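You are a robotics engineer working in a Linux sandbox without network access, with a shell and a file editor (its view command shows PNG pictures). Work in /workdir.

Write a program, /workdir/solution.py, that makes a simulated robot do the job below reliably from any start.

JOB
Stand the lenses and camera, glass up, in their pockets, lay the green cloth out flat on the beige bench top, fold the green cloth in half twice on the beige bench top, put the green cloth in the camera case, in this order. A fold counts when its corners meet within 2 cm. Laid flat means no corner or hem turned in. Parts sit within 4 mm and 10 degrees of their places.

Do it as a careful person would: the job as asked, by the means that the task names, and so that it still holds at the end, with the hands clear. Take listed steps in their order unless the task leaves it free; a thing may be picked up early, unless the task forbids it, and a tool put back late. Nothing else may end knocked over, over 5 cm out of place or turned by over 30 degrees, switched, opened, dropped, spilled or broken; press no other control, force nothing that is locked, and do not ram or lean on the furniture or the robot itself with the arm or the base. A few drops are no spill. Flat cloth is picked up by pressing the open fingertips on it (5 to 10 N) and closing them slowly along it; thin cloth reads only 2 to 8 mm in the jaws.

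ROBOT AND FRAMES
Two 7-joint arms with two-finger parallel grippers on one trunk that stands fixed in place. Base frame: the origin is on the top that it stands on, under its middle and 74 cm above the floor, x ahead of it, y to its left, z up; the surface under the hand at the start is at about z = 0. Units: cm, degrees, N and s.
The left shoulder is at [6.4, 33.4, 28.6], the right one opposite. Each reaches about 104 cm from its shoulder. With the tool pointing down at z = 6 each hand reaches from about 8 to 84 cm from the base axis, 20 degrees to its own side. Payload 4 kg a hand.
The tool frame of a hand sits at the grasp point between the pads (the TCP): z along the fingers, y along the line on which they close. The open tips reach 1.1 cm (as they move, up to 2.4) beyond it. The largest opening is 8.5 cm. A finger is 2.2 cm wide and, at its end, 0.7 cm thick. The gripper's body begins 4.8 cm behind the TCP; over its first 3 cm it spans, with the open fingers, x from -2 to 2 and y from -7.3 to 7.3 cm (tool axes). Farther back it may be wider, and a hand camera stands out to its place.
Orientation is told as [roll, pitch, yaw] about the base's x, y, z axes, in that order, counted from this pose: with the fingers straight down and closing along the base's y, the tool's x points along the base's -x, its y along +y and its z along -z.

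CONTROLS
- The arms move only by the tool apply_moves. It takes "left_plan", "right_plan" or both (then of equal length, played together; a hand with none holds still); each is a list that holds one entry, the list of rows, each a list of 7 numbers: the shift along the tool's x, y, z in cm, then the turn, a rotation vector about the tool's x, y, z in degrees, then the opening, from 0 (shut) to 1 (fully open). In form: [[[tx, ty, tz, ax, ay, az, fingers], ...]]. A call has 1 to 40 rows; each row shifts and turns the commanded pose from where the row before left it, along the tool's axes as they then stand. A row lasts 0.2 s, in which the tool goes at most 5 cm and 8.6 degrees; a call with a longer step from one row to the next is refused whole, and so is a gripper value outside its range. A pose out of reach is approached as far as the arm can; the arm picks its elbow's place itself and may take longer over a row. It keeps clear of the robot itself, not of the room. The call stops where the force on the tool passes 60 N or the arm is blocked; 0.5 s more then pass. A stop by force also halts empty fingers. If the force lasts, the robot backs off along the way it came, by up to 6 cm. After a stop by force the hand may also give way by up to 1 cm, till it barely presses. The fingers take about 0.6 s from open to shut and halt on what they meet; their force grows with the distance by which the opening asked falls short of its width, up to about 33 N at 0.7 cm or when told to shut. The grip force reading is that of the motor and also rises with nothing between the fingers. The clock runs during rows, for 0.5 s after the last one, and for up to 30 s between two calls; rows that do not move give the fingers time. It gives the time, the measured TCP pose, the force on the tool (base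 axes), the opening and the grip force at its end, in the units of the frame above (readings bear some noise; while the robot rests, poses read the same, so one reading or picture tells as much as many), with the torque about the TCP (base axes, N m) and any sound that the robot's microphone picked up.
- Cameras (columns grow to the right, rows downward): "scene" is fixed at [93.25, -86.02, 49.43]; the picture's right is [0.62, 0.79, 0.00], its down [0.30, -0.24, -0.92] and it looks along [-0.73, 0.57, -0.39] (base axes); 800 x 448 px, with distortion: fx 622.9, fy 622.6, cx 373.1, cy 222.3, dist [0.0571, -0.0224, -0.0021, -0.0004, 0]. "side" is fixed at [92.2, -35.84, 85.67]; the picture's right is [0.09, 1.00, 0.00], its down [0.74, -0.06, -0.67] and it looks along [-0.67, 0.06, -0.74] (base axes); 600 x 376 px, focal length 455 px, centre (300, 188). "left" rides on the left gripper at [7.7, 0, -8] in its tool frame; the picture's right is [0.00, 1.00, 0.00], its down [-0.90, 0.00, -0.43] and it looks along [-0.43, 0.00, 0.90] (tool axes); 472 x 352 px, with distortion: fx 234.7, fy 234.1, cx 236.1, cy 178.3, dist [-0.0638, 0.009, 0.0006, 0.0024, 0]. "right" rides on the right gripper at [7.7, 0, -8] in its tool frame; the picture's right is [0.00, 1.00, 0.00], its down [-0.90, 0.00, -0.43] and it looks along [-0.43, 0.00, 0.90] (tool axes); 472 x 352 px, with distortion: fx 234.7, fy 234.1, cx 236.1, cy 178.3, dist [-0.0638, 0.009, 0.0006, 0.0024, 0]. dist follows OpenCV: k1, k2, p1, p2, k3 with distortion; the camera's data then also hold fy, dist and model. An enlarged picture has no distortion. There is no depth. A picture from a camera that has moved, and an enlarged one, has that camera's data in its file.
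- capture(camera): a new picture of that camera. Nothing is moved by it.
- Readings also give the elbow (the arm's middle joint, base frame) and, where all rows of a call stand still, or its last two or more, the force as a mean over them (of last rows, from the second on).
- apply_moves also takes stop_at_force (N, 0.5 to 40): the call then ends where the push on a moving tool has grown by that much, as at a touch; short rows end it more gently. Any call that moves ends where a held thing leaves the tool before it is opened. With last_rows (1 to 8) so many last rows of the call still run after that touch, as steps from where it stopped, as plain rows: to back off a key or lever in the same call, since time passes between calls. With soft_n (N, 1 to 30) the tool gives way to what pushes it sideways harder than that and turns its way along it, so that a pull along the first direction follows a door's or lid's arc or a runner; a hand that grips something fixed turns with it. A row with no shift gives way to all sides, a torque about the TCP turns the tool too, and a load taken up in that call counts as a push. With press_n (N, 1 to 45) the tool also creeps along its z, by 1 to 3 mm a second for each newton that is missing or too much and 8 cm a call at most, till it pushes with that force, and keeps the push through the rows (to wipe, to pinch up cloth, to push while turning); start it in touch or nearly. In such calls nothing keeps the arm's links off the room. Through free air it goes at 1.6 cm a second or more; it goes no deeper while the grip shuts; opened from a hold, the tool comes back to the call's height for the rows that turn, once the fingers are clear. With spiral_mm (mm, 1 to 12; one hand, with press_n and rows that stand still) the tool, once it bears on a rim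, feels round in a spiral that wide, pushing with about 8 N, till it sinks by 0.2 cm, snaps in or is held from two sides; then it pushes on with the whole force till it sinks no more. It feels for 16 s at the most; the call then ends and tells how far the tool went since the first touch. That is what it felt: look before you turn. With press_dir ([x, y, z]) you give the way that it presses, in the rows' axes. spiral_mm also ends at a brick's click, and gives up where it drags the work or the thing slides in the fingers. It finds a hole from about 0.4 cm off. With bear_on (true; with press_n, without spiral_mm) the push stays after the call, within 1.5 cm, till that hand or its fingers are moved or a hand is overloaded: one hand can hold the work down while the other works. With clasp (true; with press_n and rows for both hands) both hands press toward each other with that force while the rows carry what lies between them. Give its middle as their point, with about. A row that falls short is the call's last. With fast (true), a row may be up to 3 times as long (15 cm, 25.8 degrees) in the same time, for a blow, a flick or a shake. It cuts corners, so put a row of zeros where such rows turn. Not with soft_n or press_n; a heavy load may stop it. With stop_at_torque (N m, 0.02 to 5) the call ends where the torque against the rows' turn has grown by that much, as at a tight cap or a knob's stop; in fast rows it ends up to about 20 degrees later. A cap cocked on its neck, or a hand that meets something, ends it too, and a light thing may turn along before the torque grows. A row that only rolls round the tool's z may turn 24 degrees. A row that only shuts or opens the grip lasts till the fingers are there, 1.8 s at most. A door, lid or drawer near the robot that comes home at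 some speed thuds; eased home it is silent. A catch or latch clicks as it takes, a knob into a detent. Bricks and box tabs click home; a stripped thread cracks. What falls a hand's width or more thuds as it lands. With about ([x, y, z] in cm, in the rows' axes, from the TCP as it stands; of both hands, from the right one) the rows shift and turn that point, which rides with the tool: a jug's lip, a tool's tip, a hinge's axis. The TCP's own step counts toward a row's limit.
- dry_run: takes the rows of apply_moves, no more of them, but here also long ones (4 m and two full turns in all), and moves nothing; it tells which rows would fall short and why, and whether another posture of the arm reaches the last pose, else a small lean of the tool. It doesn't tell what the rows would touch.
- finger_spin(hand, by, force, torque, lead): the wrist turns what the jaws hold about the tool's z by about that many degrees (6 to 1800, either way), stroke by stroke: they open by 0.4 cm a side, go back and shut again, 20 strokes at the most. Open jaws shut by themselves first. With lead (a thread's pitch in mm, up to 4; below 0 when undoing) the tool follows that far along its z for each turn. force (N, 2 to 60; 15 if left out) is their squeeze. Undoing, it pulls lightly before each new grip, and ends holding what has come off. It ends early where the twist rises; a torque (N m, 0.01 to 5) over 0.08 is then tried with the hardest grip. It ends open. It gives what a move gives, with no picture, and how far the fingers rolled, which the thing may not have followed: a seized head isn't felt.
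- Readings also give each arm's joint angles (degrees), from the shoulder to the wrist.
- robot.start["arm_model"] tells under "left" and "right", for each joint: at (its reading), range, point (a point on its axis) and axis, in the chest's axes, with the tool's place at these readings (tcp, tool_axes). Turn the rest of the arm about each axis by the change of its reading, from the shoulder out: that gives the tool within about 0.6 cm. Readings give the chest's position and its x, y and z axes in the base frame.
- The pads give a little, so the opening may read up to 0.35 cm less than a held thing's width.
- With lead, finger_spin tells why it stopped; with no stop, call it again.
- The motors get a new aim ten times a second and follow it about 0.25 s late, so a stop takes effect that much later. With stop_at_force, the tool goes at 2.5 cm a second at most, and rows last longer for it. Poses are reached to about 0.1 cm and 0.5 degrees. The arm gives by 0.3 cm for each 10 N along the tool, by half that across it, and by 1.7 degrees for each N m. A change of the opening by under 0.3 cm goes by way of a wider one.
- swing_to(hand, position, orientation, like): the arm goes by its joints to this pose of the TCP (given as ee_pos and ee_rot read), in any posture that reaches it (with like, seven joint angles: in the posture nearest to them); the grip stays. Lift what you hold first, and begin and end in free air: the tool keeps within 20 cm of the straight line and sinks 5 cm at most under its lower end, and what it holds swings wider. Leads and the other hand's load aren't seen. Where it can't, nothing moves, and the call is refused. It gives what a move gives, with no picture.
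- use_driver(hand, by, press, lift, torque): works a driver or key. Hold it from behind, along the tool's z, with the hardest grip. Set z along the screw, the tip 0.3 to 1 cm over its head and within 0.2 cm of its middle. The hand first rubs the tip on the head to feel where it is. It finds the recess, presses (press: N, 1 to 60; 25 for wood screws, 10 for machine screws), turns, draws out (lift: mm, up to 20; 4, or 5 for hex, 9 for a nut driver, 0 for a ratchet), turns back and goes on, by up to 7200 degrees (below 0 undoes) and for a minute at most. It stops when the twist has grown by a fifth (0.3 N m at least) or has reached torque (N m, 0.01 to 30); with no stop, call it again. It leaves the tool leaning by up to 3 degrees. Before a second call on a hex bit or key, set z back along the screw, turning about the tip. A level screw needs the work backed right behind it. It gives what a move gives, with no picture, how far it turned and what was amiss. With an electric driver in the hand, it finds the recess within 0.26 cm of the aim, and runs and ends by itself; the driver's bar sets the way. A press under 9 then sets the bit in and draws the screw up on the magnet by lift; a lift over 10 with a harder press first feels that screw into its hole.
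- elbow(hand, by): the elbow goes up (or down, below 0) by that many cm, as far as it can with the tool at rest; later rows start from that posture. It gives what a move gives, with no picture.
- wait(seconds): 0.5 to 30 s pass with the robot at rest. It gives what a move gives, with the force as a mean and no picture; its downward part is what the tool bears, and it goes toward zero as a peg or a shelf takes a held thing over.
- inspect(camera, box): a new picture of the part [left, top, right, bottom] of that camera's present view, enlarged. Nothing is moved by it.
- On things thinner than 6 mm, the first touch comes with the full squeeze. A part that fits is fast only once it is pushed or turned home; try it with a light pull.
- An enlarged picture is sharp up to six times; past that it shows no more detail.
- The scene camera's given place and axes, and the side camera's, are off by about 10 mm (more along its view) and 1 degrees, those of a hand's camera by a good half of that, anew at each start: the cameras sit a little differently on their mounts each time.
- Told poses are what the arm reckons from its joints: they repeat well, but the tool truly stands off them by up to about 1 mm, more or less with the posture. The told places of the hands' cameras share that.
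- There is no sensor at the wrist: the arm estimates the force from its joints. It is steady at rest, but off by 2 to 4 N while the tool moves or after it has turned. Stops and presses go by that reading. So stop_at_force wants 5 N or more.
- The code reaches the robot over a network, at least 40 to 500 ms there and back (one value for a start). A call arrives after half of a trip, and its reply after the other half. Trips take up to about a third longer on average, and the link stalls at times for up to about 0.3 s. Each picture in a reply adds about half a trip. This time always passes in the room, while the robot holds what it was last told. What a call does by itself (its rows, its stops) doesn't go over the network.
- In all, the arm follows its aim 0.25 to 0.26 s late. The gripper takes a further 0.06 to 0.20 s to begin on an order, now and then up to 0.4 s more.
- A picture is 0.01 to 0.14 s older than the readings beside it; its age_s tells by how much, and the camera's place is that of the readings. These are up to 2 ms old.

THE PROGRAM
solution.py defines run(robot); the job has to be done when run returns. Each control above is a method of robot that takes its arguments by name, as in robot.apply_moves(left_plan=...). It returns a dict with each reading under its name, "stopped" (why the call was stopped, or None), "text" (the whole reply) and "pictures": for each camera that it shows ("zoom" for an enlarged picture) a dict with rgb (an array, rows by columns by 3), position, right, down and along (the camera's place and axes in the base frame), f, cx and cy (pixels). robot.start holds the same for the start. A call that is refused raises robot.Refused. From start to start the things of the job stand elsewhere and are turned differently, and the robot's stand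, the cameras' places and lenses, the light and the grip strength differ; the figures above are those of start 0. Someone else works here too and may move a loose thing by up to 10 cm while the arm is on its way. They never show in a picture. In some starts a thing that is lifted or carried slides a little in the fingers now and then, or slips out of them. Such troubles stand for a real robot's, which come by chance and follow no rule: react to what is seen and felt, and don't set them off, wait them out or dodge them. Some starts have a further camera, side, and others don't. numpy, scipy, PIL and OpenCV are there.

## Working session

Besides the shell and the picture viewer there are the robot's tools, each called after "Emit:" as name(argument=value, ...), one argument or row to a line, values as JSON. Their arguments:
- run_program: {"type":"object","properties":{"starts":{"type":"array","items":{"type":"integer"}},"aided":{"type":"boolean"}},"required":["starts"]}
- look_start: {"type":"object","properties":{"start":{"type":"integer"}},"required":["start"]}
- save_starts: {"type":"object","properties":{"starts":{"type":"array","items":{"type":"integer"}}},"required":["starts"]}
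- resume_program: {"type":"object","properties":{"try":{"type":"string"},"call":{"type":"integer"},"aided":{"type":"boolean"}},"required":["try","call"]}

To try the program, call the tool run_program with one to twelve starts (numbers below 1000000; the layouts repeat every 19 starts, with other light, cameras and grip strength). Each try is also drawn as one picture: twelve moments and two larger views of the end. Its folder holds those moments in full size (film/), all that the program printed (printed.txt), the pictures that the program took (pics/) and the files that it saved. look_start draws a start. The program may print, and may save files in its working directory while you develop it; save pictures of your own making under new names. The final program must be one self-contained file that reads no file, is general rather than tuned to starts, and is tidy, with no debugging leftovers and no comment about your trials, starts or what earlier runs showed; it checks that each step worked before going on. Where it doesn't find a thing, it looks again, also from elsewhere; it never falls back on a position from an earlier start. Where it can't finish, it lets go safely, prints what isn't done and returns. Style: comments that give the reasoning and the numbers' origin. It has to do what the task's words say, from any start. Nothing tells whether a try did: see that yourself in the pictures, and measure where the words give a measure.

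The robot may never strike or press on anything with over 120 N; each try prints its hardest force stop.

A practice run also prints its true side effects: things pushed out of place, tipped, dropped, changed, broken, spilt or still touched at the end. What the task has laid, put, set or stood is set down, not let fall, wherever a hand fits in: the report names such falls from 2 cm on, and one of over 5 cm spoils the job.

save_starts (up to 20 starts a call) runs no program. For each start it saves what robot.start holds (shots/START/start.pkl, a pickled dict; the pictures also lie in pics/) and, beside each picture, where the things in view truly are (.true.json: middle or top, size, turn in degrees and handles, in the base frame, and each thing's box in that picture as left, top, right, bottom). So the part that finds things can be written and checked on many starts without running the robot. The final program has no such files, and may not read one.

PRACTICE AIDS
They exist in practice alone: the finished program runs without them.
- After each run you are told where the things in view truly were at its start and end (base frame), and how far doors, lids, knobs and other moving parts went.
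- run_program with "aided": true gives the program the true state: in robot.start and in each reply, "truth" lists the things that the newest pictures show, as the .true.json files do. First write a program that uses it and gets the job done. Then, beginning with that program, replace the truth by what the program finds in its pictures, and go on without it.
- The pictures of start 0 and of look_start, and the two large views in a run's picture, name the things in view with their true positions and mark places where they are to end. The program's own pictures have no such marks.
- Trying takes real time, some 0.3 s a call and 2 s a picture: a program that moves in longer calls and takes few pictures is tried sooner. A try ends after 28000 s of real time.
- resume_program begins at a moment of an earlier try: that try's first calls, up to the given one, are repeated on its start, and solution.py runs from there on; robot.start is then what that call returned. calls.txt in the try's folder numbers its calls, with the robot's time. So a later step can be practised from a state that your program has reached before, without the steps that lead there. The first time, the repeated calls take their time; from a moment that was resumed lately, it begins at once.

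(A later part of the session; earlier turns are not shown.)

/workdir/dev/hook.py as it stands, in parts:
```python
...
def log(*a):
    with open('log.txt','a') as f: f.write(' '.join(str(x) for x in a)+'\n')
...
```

```bash
cd /workdir && cut -c1-200 runs/009_start34/log.txt | grep -v '^   view'
```

```text
   #1 9s/14 swing r [ 39.97 -44.99  40.03] F[ 2.  1. -1.] w8.51 g0 el[ 10. -35.  70.] 
   #2 18s/28 swing l [43.   12.03 39.95] F[-1. -1. -2.] w8.51 g0 el[16. 28. 69.] 
   #3 20s/31 apply l [43.   12.02 40.06] F[-1.  1. -3.] w8.51 g0 el[16. 28. 69.] 
   #5 24s/40 apply l [33.03 41.52 36.13] F[-3. -0.  0.] w8.51 g0 el[ 3. 34. 70.] 
   #6 28s/47 apply r [26.29 -8.61 18.86] F[2. 0. 0.] w4.00 g0 el[ 15. -29.  69.] 
   #9 34s/57 apply r [26.37 -6.65 27.83] F[ 3.  1. -0.] w4.00 g0 el[ 11. -32.  70.] 
   #12 40s/67 apply r [24.39 -7.17 18.95] F[0. 2. 1.] w4.00 g0 el[ 21. -30.  68.] 
   #13 42s/71 elbow r [24.39 -7.18 18.97] F[ 2. -1.  1.] w4.00 g0 el[ 16. -28.  69.] 
calibrated right [36.55 -9.09 -0.37] 0.9642857142857143 [-0.64 -0.45  0.03 -0.44  0.34  0.74]
   #16 50s/85 apply r [ 33.08 -54.04  35.84] F[1. 3. 2.] w8.51 g0 el[  9. -35.  71.] 
   #17 56s/96 apply l [23.98 -9.47 19.09] F[ 1.  3. -1.] w4.00 g0 el[19. 17. 65.] 
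   #20 62s/106 apply l [22.98 -4.62 27.39] F[-3.  1. -4.] w4.00 g0 el[ 9. 30. 70.] 
   #23 68s/117 apply l [26.01 -8.52 18.96] F[-2. -1. -1.] w4.00 g0 el[15. 16. 66.] 
calibrated left [36.47 -9.    0.02] 0.9791666666666666 [ 0.17 -0.34  0.31 -0.09  0.33 -0.06]
   #26 73s/128 apply l [38.5  17.45 25.05] F[-3.  2. -0.] w8.51 g0 el[ 8. 32. 71.] 
   #28 77s/135 apply l [45.63 14.63 24.88] F[-1.  1. -2.] w8.51 g0 el[21. 26. 67.] 
   #30 82s/144 apply l [39.88  8.03 24.99] F[ 1.  0. -2.] w8.51 g0 el[19. 25. 68.] 
found {'blue camera': (array([46.95,  6.51,  2.97]), 0), 'gold lens': (array([31.26, 18.85,  2.15]), 0), 'black lens': (array([48.15, 15.57,  1.51]), 90), 'silver lens': (array([40.4 , 16.05,  1.81]),
shift gold lens right 4.719558028633836 0 4.5 [24.87 -6.2   3.4 ]
   #32 94s/171 apply l [32.92 40.96 36.06] F[-0.  0. -2.] w8.51 g0 el[ 2. 34. 70.] 
   #33 100s/180 apply r [31.52 18.89  8.21] F[3. 1. 3.] w4.51 g0 el[24. -7. 56.] 
close [31.37 18.89  2.1 ] [ 0.12  0.04 -0.04] 0.07807088309835225 0.979381443298969
   #35 103s/187 apply r [31.36 18.82  4.71] F[0. 1. 1.] w4.51 g0 el[25. -6. 55.] 
   #36 105s/191 apply r [31.38 18.91  4.77] F[-1.  1.  2.] w2.27 g39 el[25. -6. 54.] 
   #37 110s/201 apply r [24.95 -6.21  9.61] F[ 0.  2. -0.] w2.27 g39 el[ 18. -21.  67.] 
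case near [36.54 -9.14 -0.41] 0.8414634146341463
held [24.99 -6.28  7.02] [ 0.06 -0.05  0.06] 0.5169538948529722 0.8767123287671232
   #40 112s/209 apply r [24.79 -6.25  8.37] F[0. 1. 1.] w2.27 g38 el[ 18. -20.  67.] 
   #41 115s/214 apply r [24.95 -6.17  6.47] F[ 1. -1.  1.] w2.27 g39 el[ 19. -19.  66.] stopped in row 7 (right hand): the force on the tool changed by as much as was asked; the commanded pose now l
short 0.4833610499253185
   #42 117s/217 apply r [24.94 -6.12  6.46] F[ 2. -0.  2.] w3.64 g0 el[ 19. -18.  66.] 
   #43 119s/220 apply r [24.94 -6.13 10.98] F[ 1. -0.  1.] w3.64 g0 el[ 17. -22.  68.] 
shift silver lens left 11.047062754930892 50 5.800000000000001 [45.56 -6.2   3.2 ]
   #44 125s/231 apply r [ 33.15 -54.19  35.87] F[-1. -1.  1.] w8.51 g0 el[  9. -35.  70.] 
   #45 130s/238 apply l [40.47 17.15  7.45] F[-1.  2. -2.] w5.88 g0 el[33. 33. 61.] 
close [40.46 16.19  1.83] [0.06 0.14 0.01] 90.31835990975253 0.967741935483871
   #47 134s/245 apply l [40.55 17.25  2.87] F[-1. -1.  2.] w5.88 g0 el[37. 33. 57.] 
   #48 136s/250 apply l [40.56 17.15  2.86] F[-0. -1.  2.] w3.56 g39 el[37. 33. 57.] 
   #49 144s/268 apply l [44.75 -5.52  6.05] F[ 1. -0.  1.] w3.56 g40 el[31. 15. 57.] 
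held [45.55 -6.3   4.75] [ 0.1  -0.09 -0.27] 0.4149374677888244 0.96875
   #51 147s/275 apply l [44.86 -5.45  4.96] F[1. 0. 2.] w3.56 g39 el[32. 14. 56.] 
   #52 148s/278 apply l [44.71 -5.36  4.43] F[-1. -0.  1.] w3.56 g39 el[32. 14. 56.] 
short -0.07343344786498207
   #53 150s/282 apply l [44.73 -5.37  4.39] F[-1.  0.  0.] w4.93 g0 el[32. 14. 55.] 
   #54 152s/284 apply l [44.74 -5.42  8.88] F[ 0.  0. -2.] w4.93 g0 el[29. 16. 60.] 
shift silver lens left 3.979232035871531 0 5.800000000000001 [ 24.88 -17.45   3.2 ]
   #55 158s/297 apply l [45.55 -6.28  9.04] F[ 0. -2. -2.] w5.80 g0 el[27. 11. 58.] 
close [45.42 -6.2   3.28] [-0.15  0.    0.08] 0.3775493458523432 0.9381443298969072
   #57 162s/304 apply l [45.38 -6.16  5.98] F[-1.  2.  2.] w5.80 g0 el[28. 11. 57.] 
   #58 164s/308 apply l [45.41 -6.17  6.08] F[-1.  2.  0.] w3.56 g38 el[28. 10. 57.] 
   #59 168s/317 apply l [ 24.89 -17.45   9.34] F[ 1.  1. -1.] w3.56 g38 el[15.  6. 59.] 
case near [36.43 -8.94  0.01] 0.7926829268292683
held [ 24.88 -17.5    6.58] [-0.01 -0.06 -0.02] 0.5250645663673239 0.9879518072289156
   #62 170s/326 apply l [ 24.84 -17.32   8.48] F[-0.  2. -1.] w3.56 g38 el[15.  5. 59.] 
   #63 173s/333 apply l [ 24.82 -17.37   6.49] F[ 2. -1.  2.] w3.56 g38 el[16.  4. 58.] stopped in row 7 (left hand): the force on the tool changed by as much as was asked; the commanded pose now li
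   #64 190s/380 apply l [ 24.36 -16.7    6.46] F[-0. -4.  7.] w3.56 g38 el[15.  5. 58.]  the left tool went since the first touch: [-0.48, 0.68, -0.01]
short 0.5025794186216768
   #65 193s/385 apply l [ 24.34 -16.68   6.44] F[ 2.  0. -0.] w4.84 g0 el[15.  5. 58.] 
   #66 194s/388 apply l [ 24.62 -16.26  10.49] F[ 1. -2.  0.] w4.84 g0 el[15.  7. 60.] 
shift blue camera left 3.660075654574751 0 6.4 [24.83 -0.55  3.3 ]
   #67 199s/395 apply l [46.89  6.61  8.68] F[1. 0. 2.] w6.44 g0 el[28. 19. 62.] 
close [46.97  6.55  2.96] [ 0.02  0.05 -0.  ] 0.7649114904192437 0.9537037037037037
   #69 202s/401 apply l [46.93  6.48  5.52] F[ 1. -1. -1.] w6.44 g0 el[29. 17. 60.] 
   #70 205s/407 apply l [46.96  6.46  5.56] F[ 0. -1. -1.] w4.20 g40 el[29. 17. 60.] 
   #71 208s/415 apply l [24.82 -0.4   9.29] F[ 0. -1. -1.] w4.20 g40 el[16. 16. 66.] 
case near [36.12 -9.79 -1.24] 0.5670731707317073
held [24.81 -0.41  6.73] [-0.01 -0.01  0.  ] 0.2944523307659001 0.9550561797752809
   #74 211s/423 apply l [24.73 -1.16  8.38] F[ 2. -1.  0.] w4.20 g40 el[16. 15. 65.] 
   #75 213s/427 apply l [24.76 -1.18  7.96] F[-1. -0. -1.] w4.20 g40 el[16. 14. 65.] stopped in row 4 (left hand): the force on the tool changed by as much as was asked; the commanded pose now li
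   #76 230s/474 apply l [24.81 -1.33  7.95] F[1. 1. 4.] w4.20 g40 el[17. 15. 65.]  the left tool went since the first touch: [0.04, -0.1, 0.0]
short 2.0884834615250805
Looking again: the blue camera doesn't go down
   #77 232s/478 apply l [24.72 -1.31  7.96] F[1. 1. 1.] w4.20 g40 el[17. 15. 65.] stopped in row 2 (left hand): the force on the tool changed by as much as was asked; the commanded pose now li
   #78 234s/482 apply l [24.6  -1.25  7.92] F[0. 1. 1.] w5.71 g0 el[17. 15. 65.] 
   #79 236s/484 apply l [24.65 -1.28 16.01] F[1. 1. 0.] w5.71 g0 el[14. 20. 68.] 
   #80 239s/489 apply l [26.21 -5.48 20.43] F[-1. -1.  2.] w8.48 g0 el[14. 23. 69.] 
case [36.16 -8.61 -1.19] 0.9573170731707317
pocket silver lens [-0.12 -0.05 -0.07] 1.1325059678374285 0.8082191780821918
pocket gold lens [ 0.64 -0.27  1.05] 13.6058752098944 0.6956521739130435
   #84 243s/498 apply r [ 33.06 -53.64  36.05] F[-0. -1.  2.] w8.51 g0 el[  9. -34.  71.] 
   #85 247s/504 apply l [21.82  1.9  25.1 ] F[-0. -1.  0.] w8.48 g0 el[ 7. 32. 71.] 
   #87 251s/511 apply l [30.74  1.83 24.41] F[0. 1. 1.] w8.48 g0 el[14. 24. 69.] 
   #89 256s/520 apply l [25.88 -6.88 24.89] F[-1.  1.  1.] w8.51 g0 el[16. 15. 65.] 
found {'silver lens': (array([ 24.27, -16.82,   3.23]), 1), 'blue camera': (array([24.64,  0.14,  3.98]), 59)}
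   #91 268s/544 apply l [38.81 17.73 25.03] F[-1.  0.  1.] w8.48 g0 el[ 8. 31. 70.] 
   #93 272s/552 apply l [45.77 14.87 24.87] F[-2.  1.  0.] w8.51 g0 el[21. 23. 67.] 
   #95 277s/562 apply l [40.02  8.33 25.04] F[-1.  1.  1.] w8.48 g0 el[17. 23. 68.] 
found {'silver lens': (array([ 24.27, -16.82,   3.23]), 1), 'blue camera': (array([24.64,  0.14,  3.98]), 59), 'black lens': (array([48.2 , 15.57,  1.45]), 90)}
   #97 285s/578 apply l [31.82 -0.54 23.22] F[-2.  1.  2.] w8.51 g0 el[ 7. 29. 70.] 
   #99 289s/586 apply l [44.01 -5.72 24.43] F[-3.  0.  2.] w8.48 g0 el[26. 19. 63.] 
   #101 294s/595 apply l [ 38.51 -13.94  24.95] F[-0.  1.  1.] w8.48 g0 el[26. 10. 58.] 
found {'silver lens': (array([ 24.27, -16.82,   3.23]), 1), 'blue camera': (array([24.64,  0.14,  3.98]), 59), 'black lens': (array([48.2 , 15.57,  1.45]), 90), 'gold lens': (array([24.6 , -5.55,  3.8
shift gold lens left 2.8969398875374908 0 4.5 [24.62 -5.57  3.4 ]
   #103 300s/607 apply l [24.68 -5.67  9.91] F[0. 1. 2.] w4.51 g0 el[19. 13. 64.] 
close [24.67 -5.77  3.91] [ 0.07 -0.22  0.02] 1.5842876687524001 0.8666666666666667
   #105 304s/613 apply l [24.57 -5.7   6.51] F[-1. -1. -2.] w4.51 g0 el[20. 13. 63.] 
   #106 306s/618 apply l [24.7  -5.68  6.52] F[-3. -1. -1.] w2.27 g40 el[20. 13. 63.] 
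   #107 309s/624 apply l [24.64 -5.61  9.32] F[-1. -1. -0.] w2.27 g40 el[18. 14. 64.] 
case near [36.17 -8.62 -1.24] 0.7073170731707317
held [24.6  -5.55  6.73] [-0.02  0.06  0.06] 1.797138769630033 0.9733333333333334
   #110 312s/632 apply l [24.6  -5.55  8.51] F[ 0. -1. -2.] w2.27 g40 el[18. 14. 64.] 
   #111 314s/637 apply l [24.62 -5.63  6.53] F[ 2. -0.  1.] w2.27 g40 el[19. 12. 63.] stopped in row 7 (left hand): the force on the tool changed by as much as was asked; the commanded pose now li
   #112 322s/657 apply l [24.54 -5.81  6.55] F[-0.  1.  1.] w2.27 g40 el[18. 12. 63.] stopped in row 1 (left hand): it sank and bears again, or is held from two sides; the commanded pose is now th the
short 0.5591895562189739
   #113 324s/661 apply l [24.55 -5.83  6.54] F[-0.  1.  0.] w3.61 g0 el[18. 12. 63.] 
   #114 326s/664 apply l [24.62 -5.87 11.09] F[ 0. -0.  1.] w3.61 g0 el[17. 15. 65.] 
shift black lens left 10.742033882773837 50 5.1 [45.17 -8.82  4.  ]
   #115 333s/675 apply l [48.22 16.97  9.91] F[-1.  0. -1.] w5.15 g0 el[33. 36. 61.] 
close [48.21 15.68  1.47] [0.   0.11 0.02] 90.1587009341866 0.9595959595959596
   #117 338s/683 apply l [48.25 16.93  2.86] F[ 0.  0. -0.] w5.15 g0 el[38. 37. 56.] 
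   #118 340s/687 apply l [48.23 17.06  2.86] F[-0.  2. -1.] w2.83 g40 el[38. 38. 56.] 
   #119 348s/704 apply l [44.35 -7.88  7.19] F[-1.  2.  2.] w2.83 g40 el[26. 11. 58.] 
held [45.43 -9.03  5.84] [ 0.15 -0.17  0.01] 3.6625422552912865 0.890625
   #121 351s/710 apply l [44.19 -7.71  5.95] F[1. 1. 2.] w2.83 g40 el[26. 11. 59.] 
   #122 352s/713 apply l [44.13 -7.73  5.53] F[-2.  2.  2.] w2.83 g41 el[26. 11. 58.] 
short 0.08574439420071922
   #123 354s/716 apply l [44.15 -7.75  5.33] F[-1.  1. -1.] w4.17 g0 el[26. 11. 58.] 
   #124 356s/719 apply l [44.1  -7.71  9.95] F[ 1.  1. -1.] w4.17 g0 el[23. 14. 62.] 
shift black lens left 3.800524109634071 0 5.1 [ 24.51 -11.17   4.  ]
   #125 362s/729 apply l [45.23 -8.82 10.41] F[-1.  0. -1.] w5.12 g0 el[30. 14. 57.] 
close [44.9  -8.67  4.09] [-0.26  0.15  0.09] 0.12989063927774488 0.9690721649484536
   #127 366s/735 apply l [44.87 -8.65  6.54] F[ 0. -2.  1.] w5.12 g0 el[31. 13. 56.] 
   #128 369s/739 apply l [44.91 -8.68  6.58] F[ 1. -1.  1.] w2.88 g40 el[31. 13. 56.] 
   #129 372s/748 apply l [ 24.48 -11.25   9.64] F[ 2. -2.  0.] w2.88 g40 el[18. 11. 62.] 
case near [36.19 -8.77 -1.41] 0.8170731707317073
held [ 24.47 -11.25   7.18] [-0.01  0.    0.  ] 0.1980454130756189 0.9743589743589743
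   #132 375s/756 apply l [ 24.49 -11.26   8.93] F[ 0. -2. -2.] w2.88 g40 el[18. 10. 62.] 
   #133 378s/760 apply l [ 24.5  -11.21   6.97] F[2. 2. 4.] w2.88 g40 el[18.  9. 61.] stopped in row 7 (left hand): the force on the tool changed by as much as was asked; the commanded pose now li
   #134 393s/800 apply l [ 23.64 -11.04   6.98] F[ 6. -2. 10.] w2.88 g40 el[17.  9. 62.]  the left tool went since the first touch: [-0.86, 0.18, 0.02]
short 0.522485053178956
   #135 396s/806 apply l [ 23.62 -11.01   6.96] F[3. 1. 2.] w4.23 g0 el[17.  9. 62.] 
   #136 397s/809 apply l [ 23.42 -10.7   10.87] F[2. 5. 1.] w4.23 g0 el[17. 12. 63.] 
DONE {'silver lens': True, 'black lens': True, 'gold lens': True, 'blue camera': False}
   #137 401s/815 apply l [33.15  4.86 34.97] F[2. 2. 2.] w8.48 g0 el[ 6. 34. 71.] 
TRUE silver lens [23.5, -16.6, 3.6] -144.0 0
TRUE black lens [23.7, -11.0, 4.4] 149.0 0
TRUE gold lens [24.0, -5.6, 3.8] -22.0 0
TRUE blue camera [24.1, 0.3, 4.0] -92.0 53
TRUE camera case [35.4, -8.7, 2.2] 88.0 0
```

```bash
cd /workdir && for s in 13 22 23 25 26 27 28 29 31 33 37; do echo "== $s"; grep -E '^(Looking|DONE|EXC)' runs/009_start$s/log.txt | cut -c1-110 | sort | uniq -c; done; echo; cat runs/009_start*/log.txt | grep '^short' | awk '{printf "%.2f\n",$2}' | sort -n | uniq -c | awk '{printf "%s:%s ",$2,$1}'
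```

```text
== 13
      1 DONE {'silver lens': True, 'black lens': False, 'gold lens': True, 'blue camera': False}
      1 Looking again: the black lens doesn't go down
      1 Looking again: the blue camera doesn't go down
      1 Looking again: the case isn't where it was
      1 Looking again: the fingers didn't close on the blue camera
      1 Looking again: the fingers didn't close on the gold lens
== 22
      1 DONE {'silver lens': True, 'black lens': True, 'gold lens': True, 'blue camera': False}
      1 Looking again: the black lens doesn't go down
      2 Looking again: the fingers didn't close on the blue camera
      1 Looking again: the fingers didn't close on the silver lens
      1 Looking again: the gold lens doesn't go down
      1 Looking again: the gold lens isn't where it was
      1 Looking again: the right hand fell short of its aim
== 23
      1 DONE {'silver lens': True, 'black lens': True, 'gold lens': False, 'blue camera': False}
      2 Looking again: the fingers didn't close on the blue camera
      2 Looking again: the gold lens doesn't go down
== 25
      1 DONE {'silver lens': False, 'black lens': False, 'gold lens': False, 'blue camera': False}
      1 Looking again: stopped in row 9 (left hand): the force on the tool changed by as much as was asked; the comman
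      1 Looking again: the case isn't where it was
      1 Looking again: the fingers didn't close on the black lens
      4 Looking again: the fingers didn't close on the blue camera
      1 Looking again: the left hand fell short of its aim
== 26
      1 DONE {'silver lens': True, 'black lens': True, 'gold lens': False, 'blue camera': False}
      1 Looking again: the blue camera doesn't go down
      2 Looking again: the fingers didn't close on the blue camera
      2 Looking again: the fingers didn't close on the gold lens
      1 Looking again: the gold lens isn't where it was
== 27
      1 DONE {'silver lens': True, 'black lens': True, 'gold lens': True, 'blue camera': True}
      1 Looking again: the blue camera doesn't go down
      1 Looking again: the fingers didn't close on the blue camera
      1 Looking again: the gold lens doesn't go down
      2 Looking again: the right hand fell short of its aim
== 28
      1 DONE {'silver lens': True, 'black lens': True, 'gold lens': True, 'blue camera': False}
      1 Looking again: the black lens doesn't go down
      1 Looking again: the fingers didn't close on the blue camera
      1 Looking again: the fingers didn't close on the gold lens
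      5 Looking again: the left hand fell short of its aim
== 29
      1 DONE {'silver lens': True, 'black lens': True, 'gold lens': True, 'blue camera': False}
      1 Looking again: stopped in row 15 (left hand): the force on the tool changed by as much as was asked; the comma
      3 Looking again: the blue camera doesn't go down
      1 Looking again: the fingers didn't close on the blue camera
      2 Looking again: the fingers didn't close on the gold lens
== 31
      1 DONE {'silver lens': True, 'black lens': True, 'gold lens': True, 'blue camera': True}
      1 Looking again: the right hand fell short of its aim
== 33
      1 EXC Traceback (most recent call last):
      1 Looking again: the blue camera doesn't go down
      1 Looking again: the right hand fell short of its aim
== 37
      1 DONE {'silver lens': True, 'black lens': True, 'gold lens': True, 'blue camera': True}
      1 Looking again: the black lens doesn't go down
      1 Looking again: the blue camera doesn't go down

-0.50:1 -0.31:1 -0.21:1 -0.07:2 -0.04:1 -0.01:1 0.05:1 0.07:1 0.09:2 0.12:3 0.16:1 0.17:1 0.18:1 0.31:1 0.33:1 0.35:1 0.38:1 0.39:3 0.40:3 0.41:1 0.42:1 0.43:3 0.44:2 0.45:4 0.46:6 0.47:8 0.48:10 0.49:6 0.50:11 0.51:5 0.52:20 0.53:5 0.54:5 0.55:11 0.56:9 0.57:5 0.58:2 0.59:2 0.60:2 0.61:3 0.62:2 0.63:1 0.64:4 0.66:1 0.67:1 0.68:1 0.69:1 0.71:1 0.74:1 0.79:1 0.81:1 1.21:1 1.24:1 1.46:1 1.59:1 1.85:1 2.04:1 2.07:3 2.08:1 2.09:4 2.11:1 2.16:1 3.35:1 
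```

```bash
cd /workdir && cat > dev/keys.sh <<'EOF'
#!/bin/bash
# usage: keys.sh run start [n]
grep -vE '^   (#|view)' runs/$1_start$2/log.txt | sed -E 's/([0-9]\.[0-9]{2})[0-9]+/\1/g; s/array//g; s/ +/ /g' | cut -c1-${W:-170} | head -${3:-200}
EOF
chmod +x dev/keys.sh; dev/keys.sh 009 13 45; echo; dev/keys.sh 009 31 40
```

```text
calibrated right [36.35 -9. -0.25] 0.91 [-0.25 0.32 0.99 -0.27 -0.03 -0.26]
calibrated left [36.55 -9.22 -0.11] 0.90 [-0.3 -0.82 -0.38 -0.39 -0.15 -0.08]
found {'blue camera': (([29.39, 22.87, 2.01]), 1), 'gold lens': (([51.66, 10.48, 2.92]), 2), 'black lens': (([47.36, 5.5 , 3.63]), 0), 'silver lens': (([43.96, 13.35, 2.3
shift silver lens left 5.15 0 5.80 [ 24.94 -17.6 3.2 ]
close [44.07 13.55 2.41] [0.12 0.2 0.08] 20.07 0.90
case near [36.58 -9.14 -0.19] 0.73
held [ 24.85 -17.65 6.86] [-0.06 -0.05 0.07] 0.53 0.98
short 0.51
shift black lens left 4.05 0 5.1 [ 24.97 -11.9 4. ]
close [47.44 5.59 3.74] [0.08 0.09 0.11] 0.12 0.95
case near [35.95 -9.66 -2.88] 0.82
held [ 24.86 -11.94 7.49] [-0.06 -0.1 0.02] 0.29 0.96
short 0.55
shift gold lens left 4.15 0 4.5 [24.51 -6.27 3.4 ]
close [51.68 10.55 3.11] [0.02 0.07 0.19] 0.24 0.97
case near [ 35.22 -10.14 -3.03] 0.76
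held [24.53 -6.34 6.91] [ 0.01 -0. 0.06] 0.39 0.91
short 0.56
shift blue camera right 4.45 0 6.4 [24.08 -1.13 3.3 ]
close [29.28 22.83 2.03] [-0.11 -0.04 0.03] 1.06 0.97
case near [34.51 -9.88 -2.98] 0.75
held [24. -1.07 6.72] [ 0. 0.01 -0.01] 0.19 0.93
short 0.49
case [34.51 -9.6 -2.6 ] 1.0
pocket silver lens [-0.13 -0.13 -0.03] 2.79 0.84
pocket black lens [-0.1 -0.02 0.76] 1.92 0.87
pocket gold lens [ 0.63 -0.16 0.97] 16.67 0.60
pocket blue camera [0.03 0.05 0.33] 1.49 0.81
shift gold lens left 3.22 0 4.5 [23.05 -6.28 3.4 ]
close [23.18 -6.32 3.47] [-0.51 0.13 -0.8 ] 5.58 0.94
case near [34.66 -9.73 -2.33] 0.71
held [23.19 -6.53 7.06] [ 0.08 -0.28 0.48] 1.54 0.95
short 0.55
case [34.88 -9.24 -2.51] 1.0
pocket silver lens [-0.13 -0.09 -0.07] 0.92 0.71
pocket black lens [-0.15 -0.04 1.06] 1.58 0.92
pocket gold lens [ 0.09 -0.08 0.6 ] 2.13 0.87
pocket blue camera [ 0.28 -0.28 1.04] 2.41 0.92
shift black lens left 3.09 0 5.1 [ 23.17 -11.53 4. ]
close [ 23. -11.63 4.61] [-0.01 -0.06 0.24] 0.30 0.92
case near [34.84 -9.25 -2.5 ] 0.80
held [ 23.11 -11.62 7.09] [-0.01 -0.03 -0.05] 0.05 0.96
short 0.56
shift gold lens left 2.96 0 4.5 [23.38 -5.95 3.4 ]
close [22.9 -5.98 3.88] [-0.6 0.03 -0.01] 3.25 0.80

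calibrated right [36.54 20.94 -0.13] 0.93 [-0.44 0.22 -0.05 -0.13 -0.36 0.85]
calibrated left [36.53 21.04 0.04] 0.96 [ 0.72 -0.23 0.62 0.16 0.3 0.03]
found {'blue camera': (([42.14, 43.62, 2.58]), 15), 'gold lens': (([35.04, 43.78, 2.09]), 0), 'black lens': (([25.08, 37.24, 3.62]), 0), 'silver lens': (([54.49, 43.09, 1
shift silver lens left 6.08 -12 5.80 [24.93 12.63 3.2 ]
close [54.56 43.06 1.92] [ 0.07 -0.03 0.01] 0.04 0.93
case near [36.5 21.04 0.06] 0.75
held [24.95 12.57 6.74] [ 0.03 -0.05 -0.02] 0.36 0.98
short 0.48
shift black lens right 5.82 12 5.1 [24.9 18.23 4. ]
close [25.09 37.3 3.61] [ 0.01 0.06 -0.01] 0.23 0.98
case near [36.54 21. -0.11] 0.81
held [24.86 18.3 6.45] [ 0.01 0. -1.04] 7.30 0.89
short -0.03
shift gold lens left 7.14 -24 4.5 [24.95 23.83 3.4 ]
close [35.08 43.84 2.1 ] [0.05 0.06 0.01] 0.11 0.95
case near [36.54 20.92 0.01] 0.62
held [25.03 23.6 7.05] [ 0.04 -0.09 0.08] 0.27 0.91
short 0.46
shift blue camera left 8.36 -24 5.2 [24.93 29.32 3.3 ]
close [42.14 43.6 2.52] [-0. -0.02 -0.06] 15.06 0.94
case near [36.58 21. 0.16] 0.59
held [24.81 29.39 6.67] [-0.06 0. -0.02] 0.73 0.92
short 0.42
case [36.51 21.03 0.03] 0.99
pocket silver lens [-0.17 -0.03 -0.08] 0.45 0.86
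pocket black lens [-0.17 -0.02 0.75] 0.67 0.81
pocket gold lens [ 0.1 -0.04 0.59] 1.22 0.97
pocket blue camera [ 0.07 -0.02 0.37] 0.68 0.85
shift gold lens right 4.40 0 4.5 [24.91 23.82 3.4 ]
close [25.03 23.94 3.98] [0.02 0.15 0.09] 1.16 0.93
case near [36.54 20.95 -0.2 ] 0.75
held [25.06 23.74 6.4 ] [ 0.08 -0.1 -0.18] 0.84 0.85
short 0.46
shift blue camera right 6.65 24 6.4 [24.97 29.4 3.3 ]
close [24.99 29.44 3.91] [0.01 0.03 0.24] 0.80 0.96
case near [36.5 20.91 -0.16] 0.45
held [24.95 29.4 6.69] [-0. -0.05 0. ] 1.47 0.95
short 0.68
Looking again: the right hand fell short of its aim
case [36.55 20.71 0.08] 1.0
```

```bash
cd /workdir && grep -A25 '^EXC' runs/009_start33/log.txt | cut -c1-160 | tail -22; for s in 31 33 22 27 28 25; do echo "== $s"; grep -v '^   view' runs/009_start$s/log.txt | grep -B5 'fell short' | cut -c1-170 | head -14; done
```

```text
  File "solution.py", line 1264, in carry_out
    held = self.pick_up(shift)
  File "solution.py", line 1289, in pick_up
    rig.glide({hand: [(at_height(pose[0], rig.pose(hand)[0][2] - 0.5), pose[1]), pose]},
    ~~~~~~~~~^^^^^^^^^^^^^^^^^^^^^^^^^^^^^^^^^^^^^^^^^^^^^^^^^^^^^^^^^^^^^^^^^^^^^^^^^^^
              speed=2.5, stop_at_force=9)
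              ^^^^^^^^^^^^^^^^^^^^^^^^^^^
  File "solution.py", line 342, in glide
    raise Trouble(f"the {hand} hand fell short of its aim")
<run_path>.Trouble: the right hand fell short of its aim

During handling of the above exception, another exception occurred:

Traceback (most recent call last):
  File "solution.py", line 1395, in run
    rig=Rig(robot); scene=Scene(rig); scene.get_bearings(); Stowing(scene).run()
                                                            ~~~~~~~~~~~~~~~~~~^^
  File "solution.py", line 1197, in run
    scene.check_pockets(hand)
    ~~~~~~~~~~~~~~~~~~~^^^^^^
  File "solution.py", line 1088, in check_pockets
    view = self.look_at(hand, self.case.strip().mean(axis=0), 27, 15, 180, points=self.case.strip())
== 31
   #108 231s/468 apply r [24.98 28.71  6.76] F[-1. -0.  0.] w4.19 g27 el[21. -6. 57.] stopped in row 7 (right hand): the force on the tool changed by as much as was asked
   #109 248s/516 apply r [24.72 28.37  6.79] F[9. 2. 7.] w4.19 g27 el[21. -7. 58.]  the right tool went since the first touch: [-0.26, -0.4, 0.03]
short 0.6863707058404636
   #110 250s/522 apply r [24.67 28.35  6.76] F[ 0.  0. -1.] w5.51 g0 el[21. -7. 58.] 
   #111 252s/524 apply r [23.9  28.12 10.58] F[-0. -1. -1.] w5.51 g0 el[20. -8. 60.] 
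Looking again: the right hand fell short of its aim
== 33
shift gold lens right 4.950995363788837 12 4.5 [25.37 22.51  3.4 ]
   #127 371s/840 apply l [33.   69.37 36.02] F[-1.  2. -0.] w8.52 g0 el[20. 41. 68.] 
   #128 374s/846 apply r [25.4  22.29 11.14] F[ 3. -1.  0.] w4.49 g0 el[19. -7. 59.] 
close [26.18 21.35  4.47] [ 0.2  -1.01  0.06] 45.159348510383836 0.8591549295774648
   #130 376s/851 apply r [25.13 22.58 10.65] F[1. 0. 1.] w4.49 g0 el[14.  3. 49.] 
Looking again: the right hand fell short of its aim
--
    rig.glide({hand: [(at_height(pose[0], rig.pose(hand)[0][2] - 0.5), pose[1]), pose]},
    ~~~~~~~~~^^^^^^^^^^^^^^^^^^^^^^^^^^^^^^^^^^^^^^^^^^^^^^^^^^^^^^^^^^^^^^^^^^^^^^^^^^^
              speed=2.5, stop_at_force=9)
              ^^^^^^^^^^^^^^^^^^^^^^^^^^^
  File "solution.py", line 342, in glide
    raise Trouble(f"the {hand} hand fell short of its aim")
<run_path>.Trouble: the right hand fell short of its aim
== 22
   #151 317s/725 apply r [25.24 22.77 10.89] F[-0. -4.  2.] w4.49 g0 el[ 22. -10.  60.] 
close [25.74 22.81  2.51] [ 0.08 -0.33 -1.78] 12.640299006346762 0.8705882352941177
   #153 320s/732 apply r [25.57 22.57  5.97] F[-1. -2.  8.] w4.55 g2 el[24. -8. 57.] 
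   #154 322s/737 apply r [25.2  22.52  6.07] F[-6. -7. 20.] w2.38 g27 el[25. -8. 57.] 
   #155 324s/744 apply r [25.36 22.71  8.55] F[ 1.  2. -3.] w2.28 g25 el[ 26. -12.  59.] 
Looking again: the right hand fell short of its aim
== 27
   #115 285s/632 apply r [42.58 43.59  8.66] F[ 0. -1. -2.] w6.47 g0 el[24.  1. 46.] 
close [42.68 45.22  0.91] [ 0.1   0.52 -0.77] 179.07559908988293 0.8450704225352113
   #117 289s/639 apply r [42.67 44.18  2.14] F[-1. -0.  3.] w6.47 g0 el[25.  3. 39.] 
   #118 292s/646 apply r [42.58 44.2   2.49] F[-2. -1.  5.] w4.20 g34 el[25.  3. 39.] 
   #119 295s/656 apply r [44.19 41.85  5.61] F[-1.  1.  0.] w4.20 g34 el[28.  3. 32.] 
Looking again: the right hand fell short of its aim
--
   #222 521s/1123 apply r [24.38 28.17  6.52] F[ 1. -0.  2.] w4.20 g34 el[18. -3. 55.] stopped in row 7 (right hand): the force on the tool changed by as much as was aske
   #223 538s/1174 apply r [24.43 27.28  6.55] F[7. 7. 7.] w4.20 g34 el[18. -4. 56.]  the right tool went since the first touch: [0.05, -0.9, 0.03]
short 0.5677019456543464
   #224 540s/1178 apply r [24.45 27.27  6.54] F[3. 1. 1.] w5.53 g0 el[18. -4. 56.] 
   #225 541s/1180 apply r [23.98 26.84 10.24] F[1. 1. 1.] w5.53 g0 el[17. -5. 58.] 
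Looking again: the right hand fell short of its aim
== 28
   #88 224s/489 apply r [24.61 18.07  6.79] F[ 1.  1. -3.] w4.25 g0 el[18. -5. 58.] 
   #89 225s/492 apply r [24.56 18.08 11.36] F[-1. -2. -4.] w4.25 g0 el[17. -7. 60.] 
shift blue camera left 10.053788600281546 -24 5.2 [24.79 29.26  3.3 ]
   #90 230s/499 apply r [ 32.95 -34.97  36.17] F[-1. -1. -4.] w8.51 g0 el[  2. -36.  70.] 
   #91 234s/506 apply l [55.04 38.48 25.07] F[-1.  1. -3.] w5.17 g0 el[40. 31. 53.] 
Looking again: the left hand fell short of its aim
--
   #128 324s/705 apply r [24.58 17.15  7.  ] F[ 1.  1. -0.] w4.16 g0 el[17. -6. 59.] 
   #129 325s/707 apply r [23.95 16.79 10.86] F[ 2. -1. -2.] w4.16 g0 el[16. -7. 60.] 
shift blue camera left 10.094916205606582 -24 5.2 [24.81 29.26  3.3 ]
   #130 330s/715 apply r [ 33.19 -35.05  35.93] F[ 0. -1. -1.] w8.51 g0 el[  2. -36.  70.] 
   #131 334s/722 apply l [54.71 38.85 24.92] F[-1.  1. -2.] w5.19 g0 el[40. 30. 53.] 
Looking again: the left hand fell short of its aim
--
== 25
   #40 101s/211 apply l [ 24.93 -17.33   6.41] F[-0. -0.  2.] w3.56 g43 el[16.  4. 58.] stopped in row 7 (left hand): the force on the tool changed by as much as was aske
   #41 113s/243 apply l [ 24.32 -16.63   6.44] F[-8. -7.  7.] w3.56 g43 el[16.  5. 59.]  the left tool went since the first touch: [-0.6, 0.71, 0.03]
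short 0.5492078347088887
   #42 115s/249 apply l [ 24.32 -16.67   6.43] F[-0. -0. -1.] w4.91 g0 el[16.  5. 59.] 
   #43 117s/251 apply l [ 24.92 -16.1   10.33] F[ 1. -2. -1.] w4.91 g0 el[15.  7. 60.] 
Looking again: the left hand fell short of its aim
```

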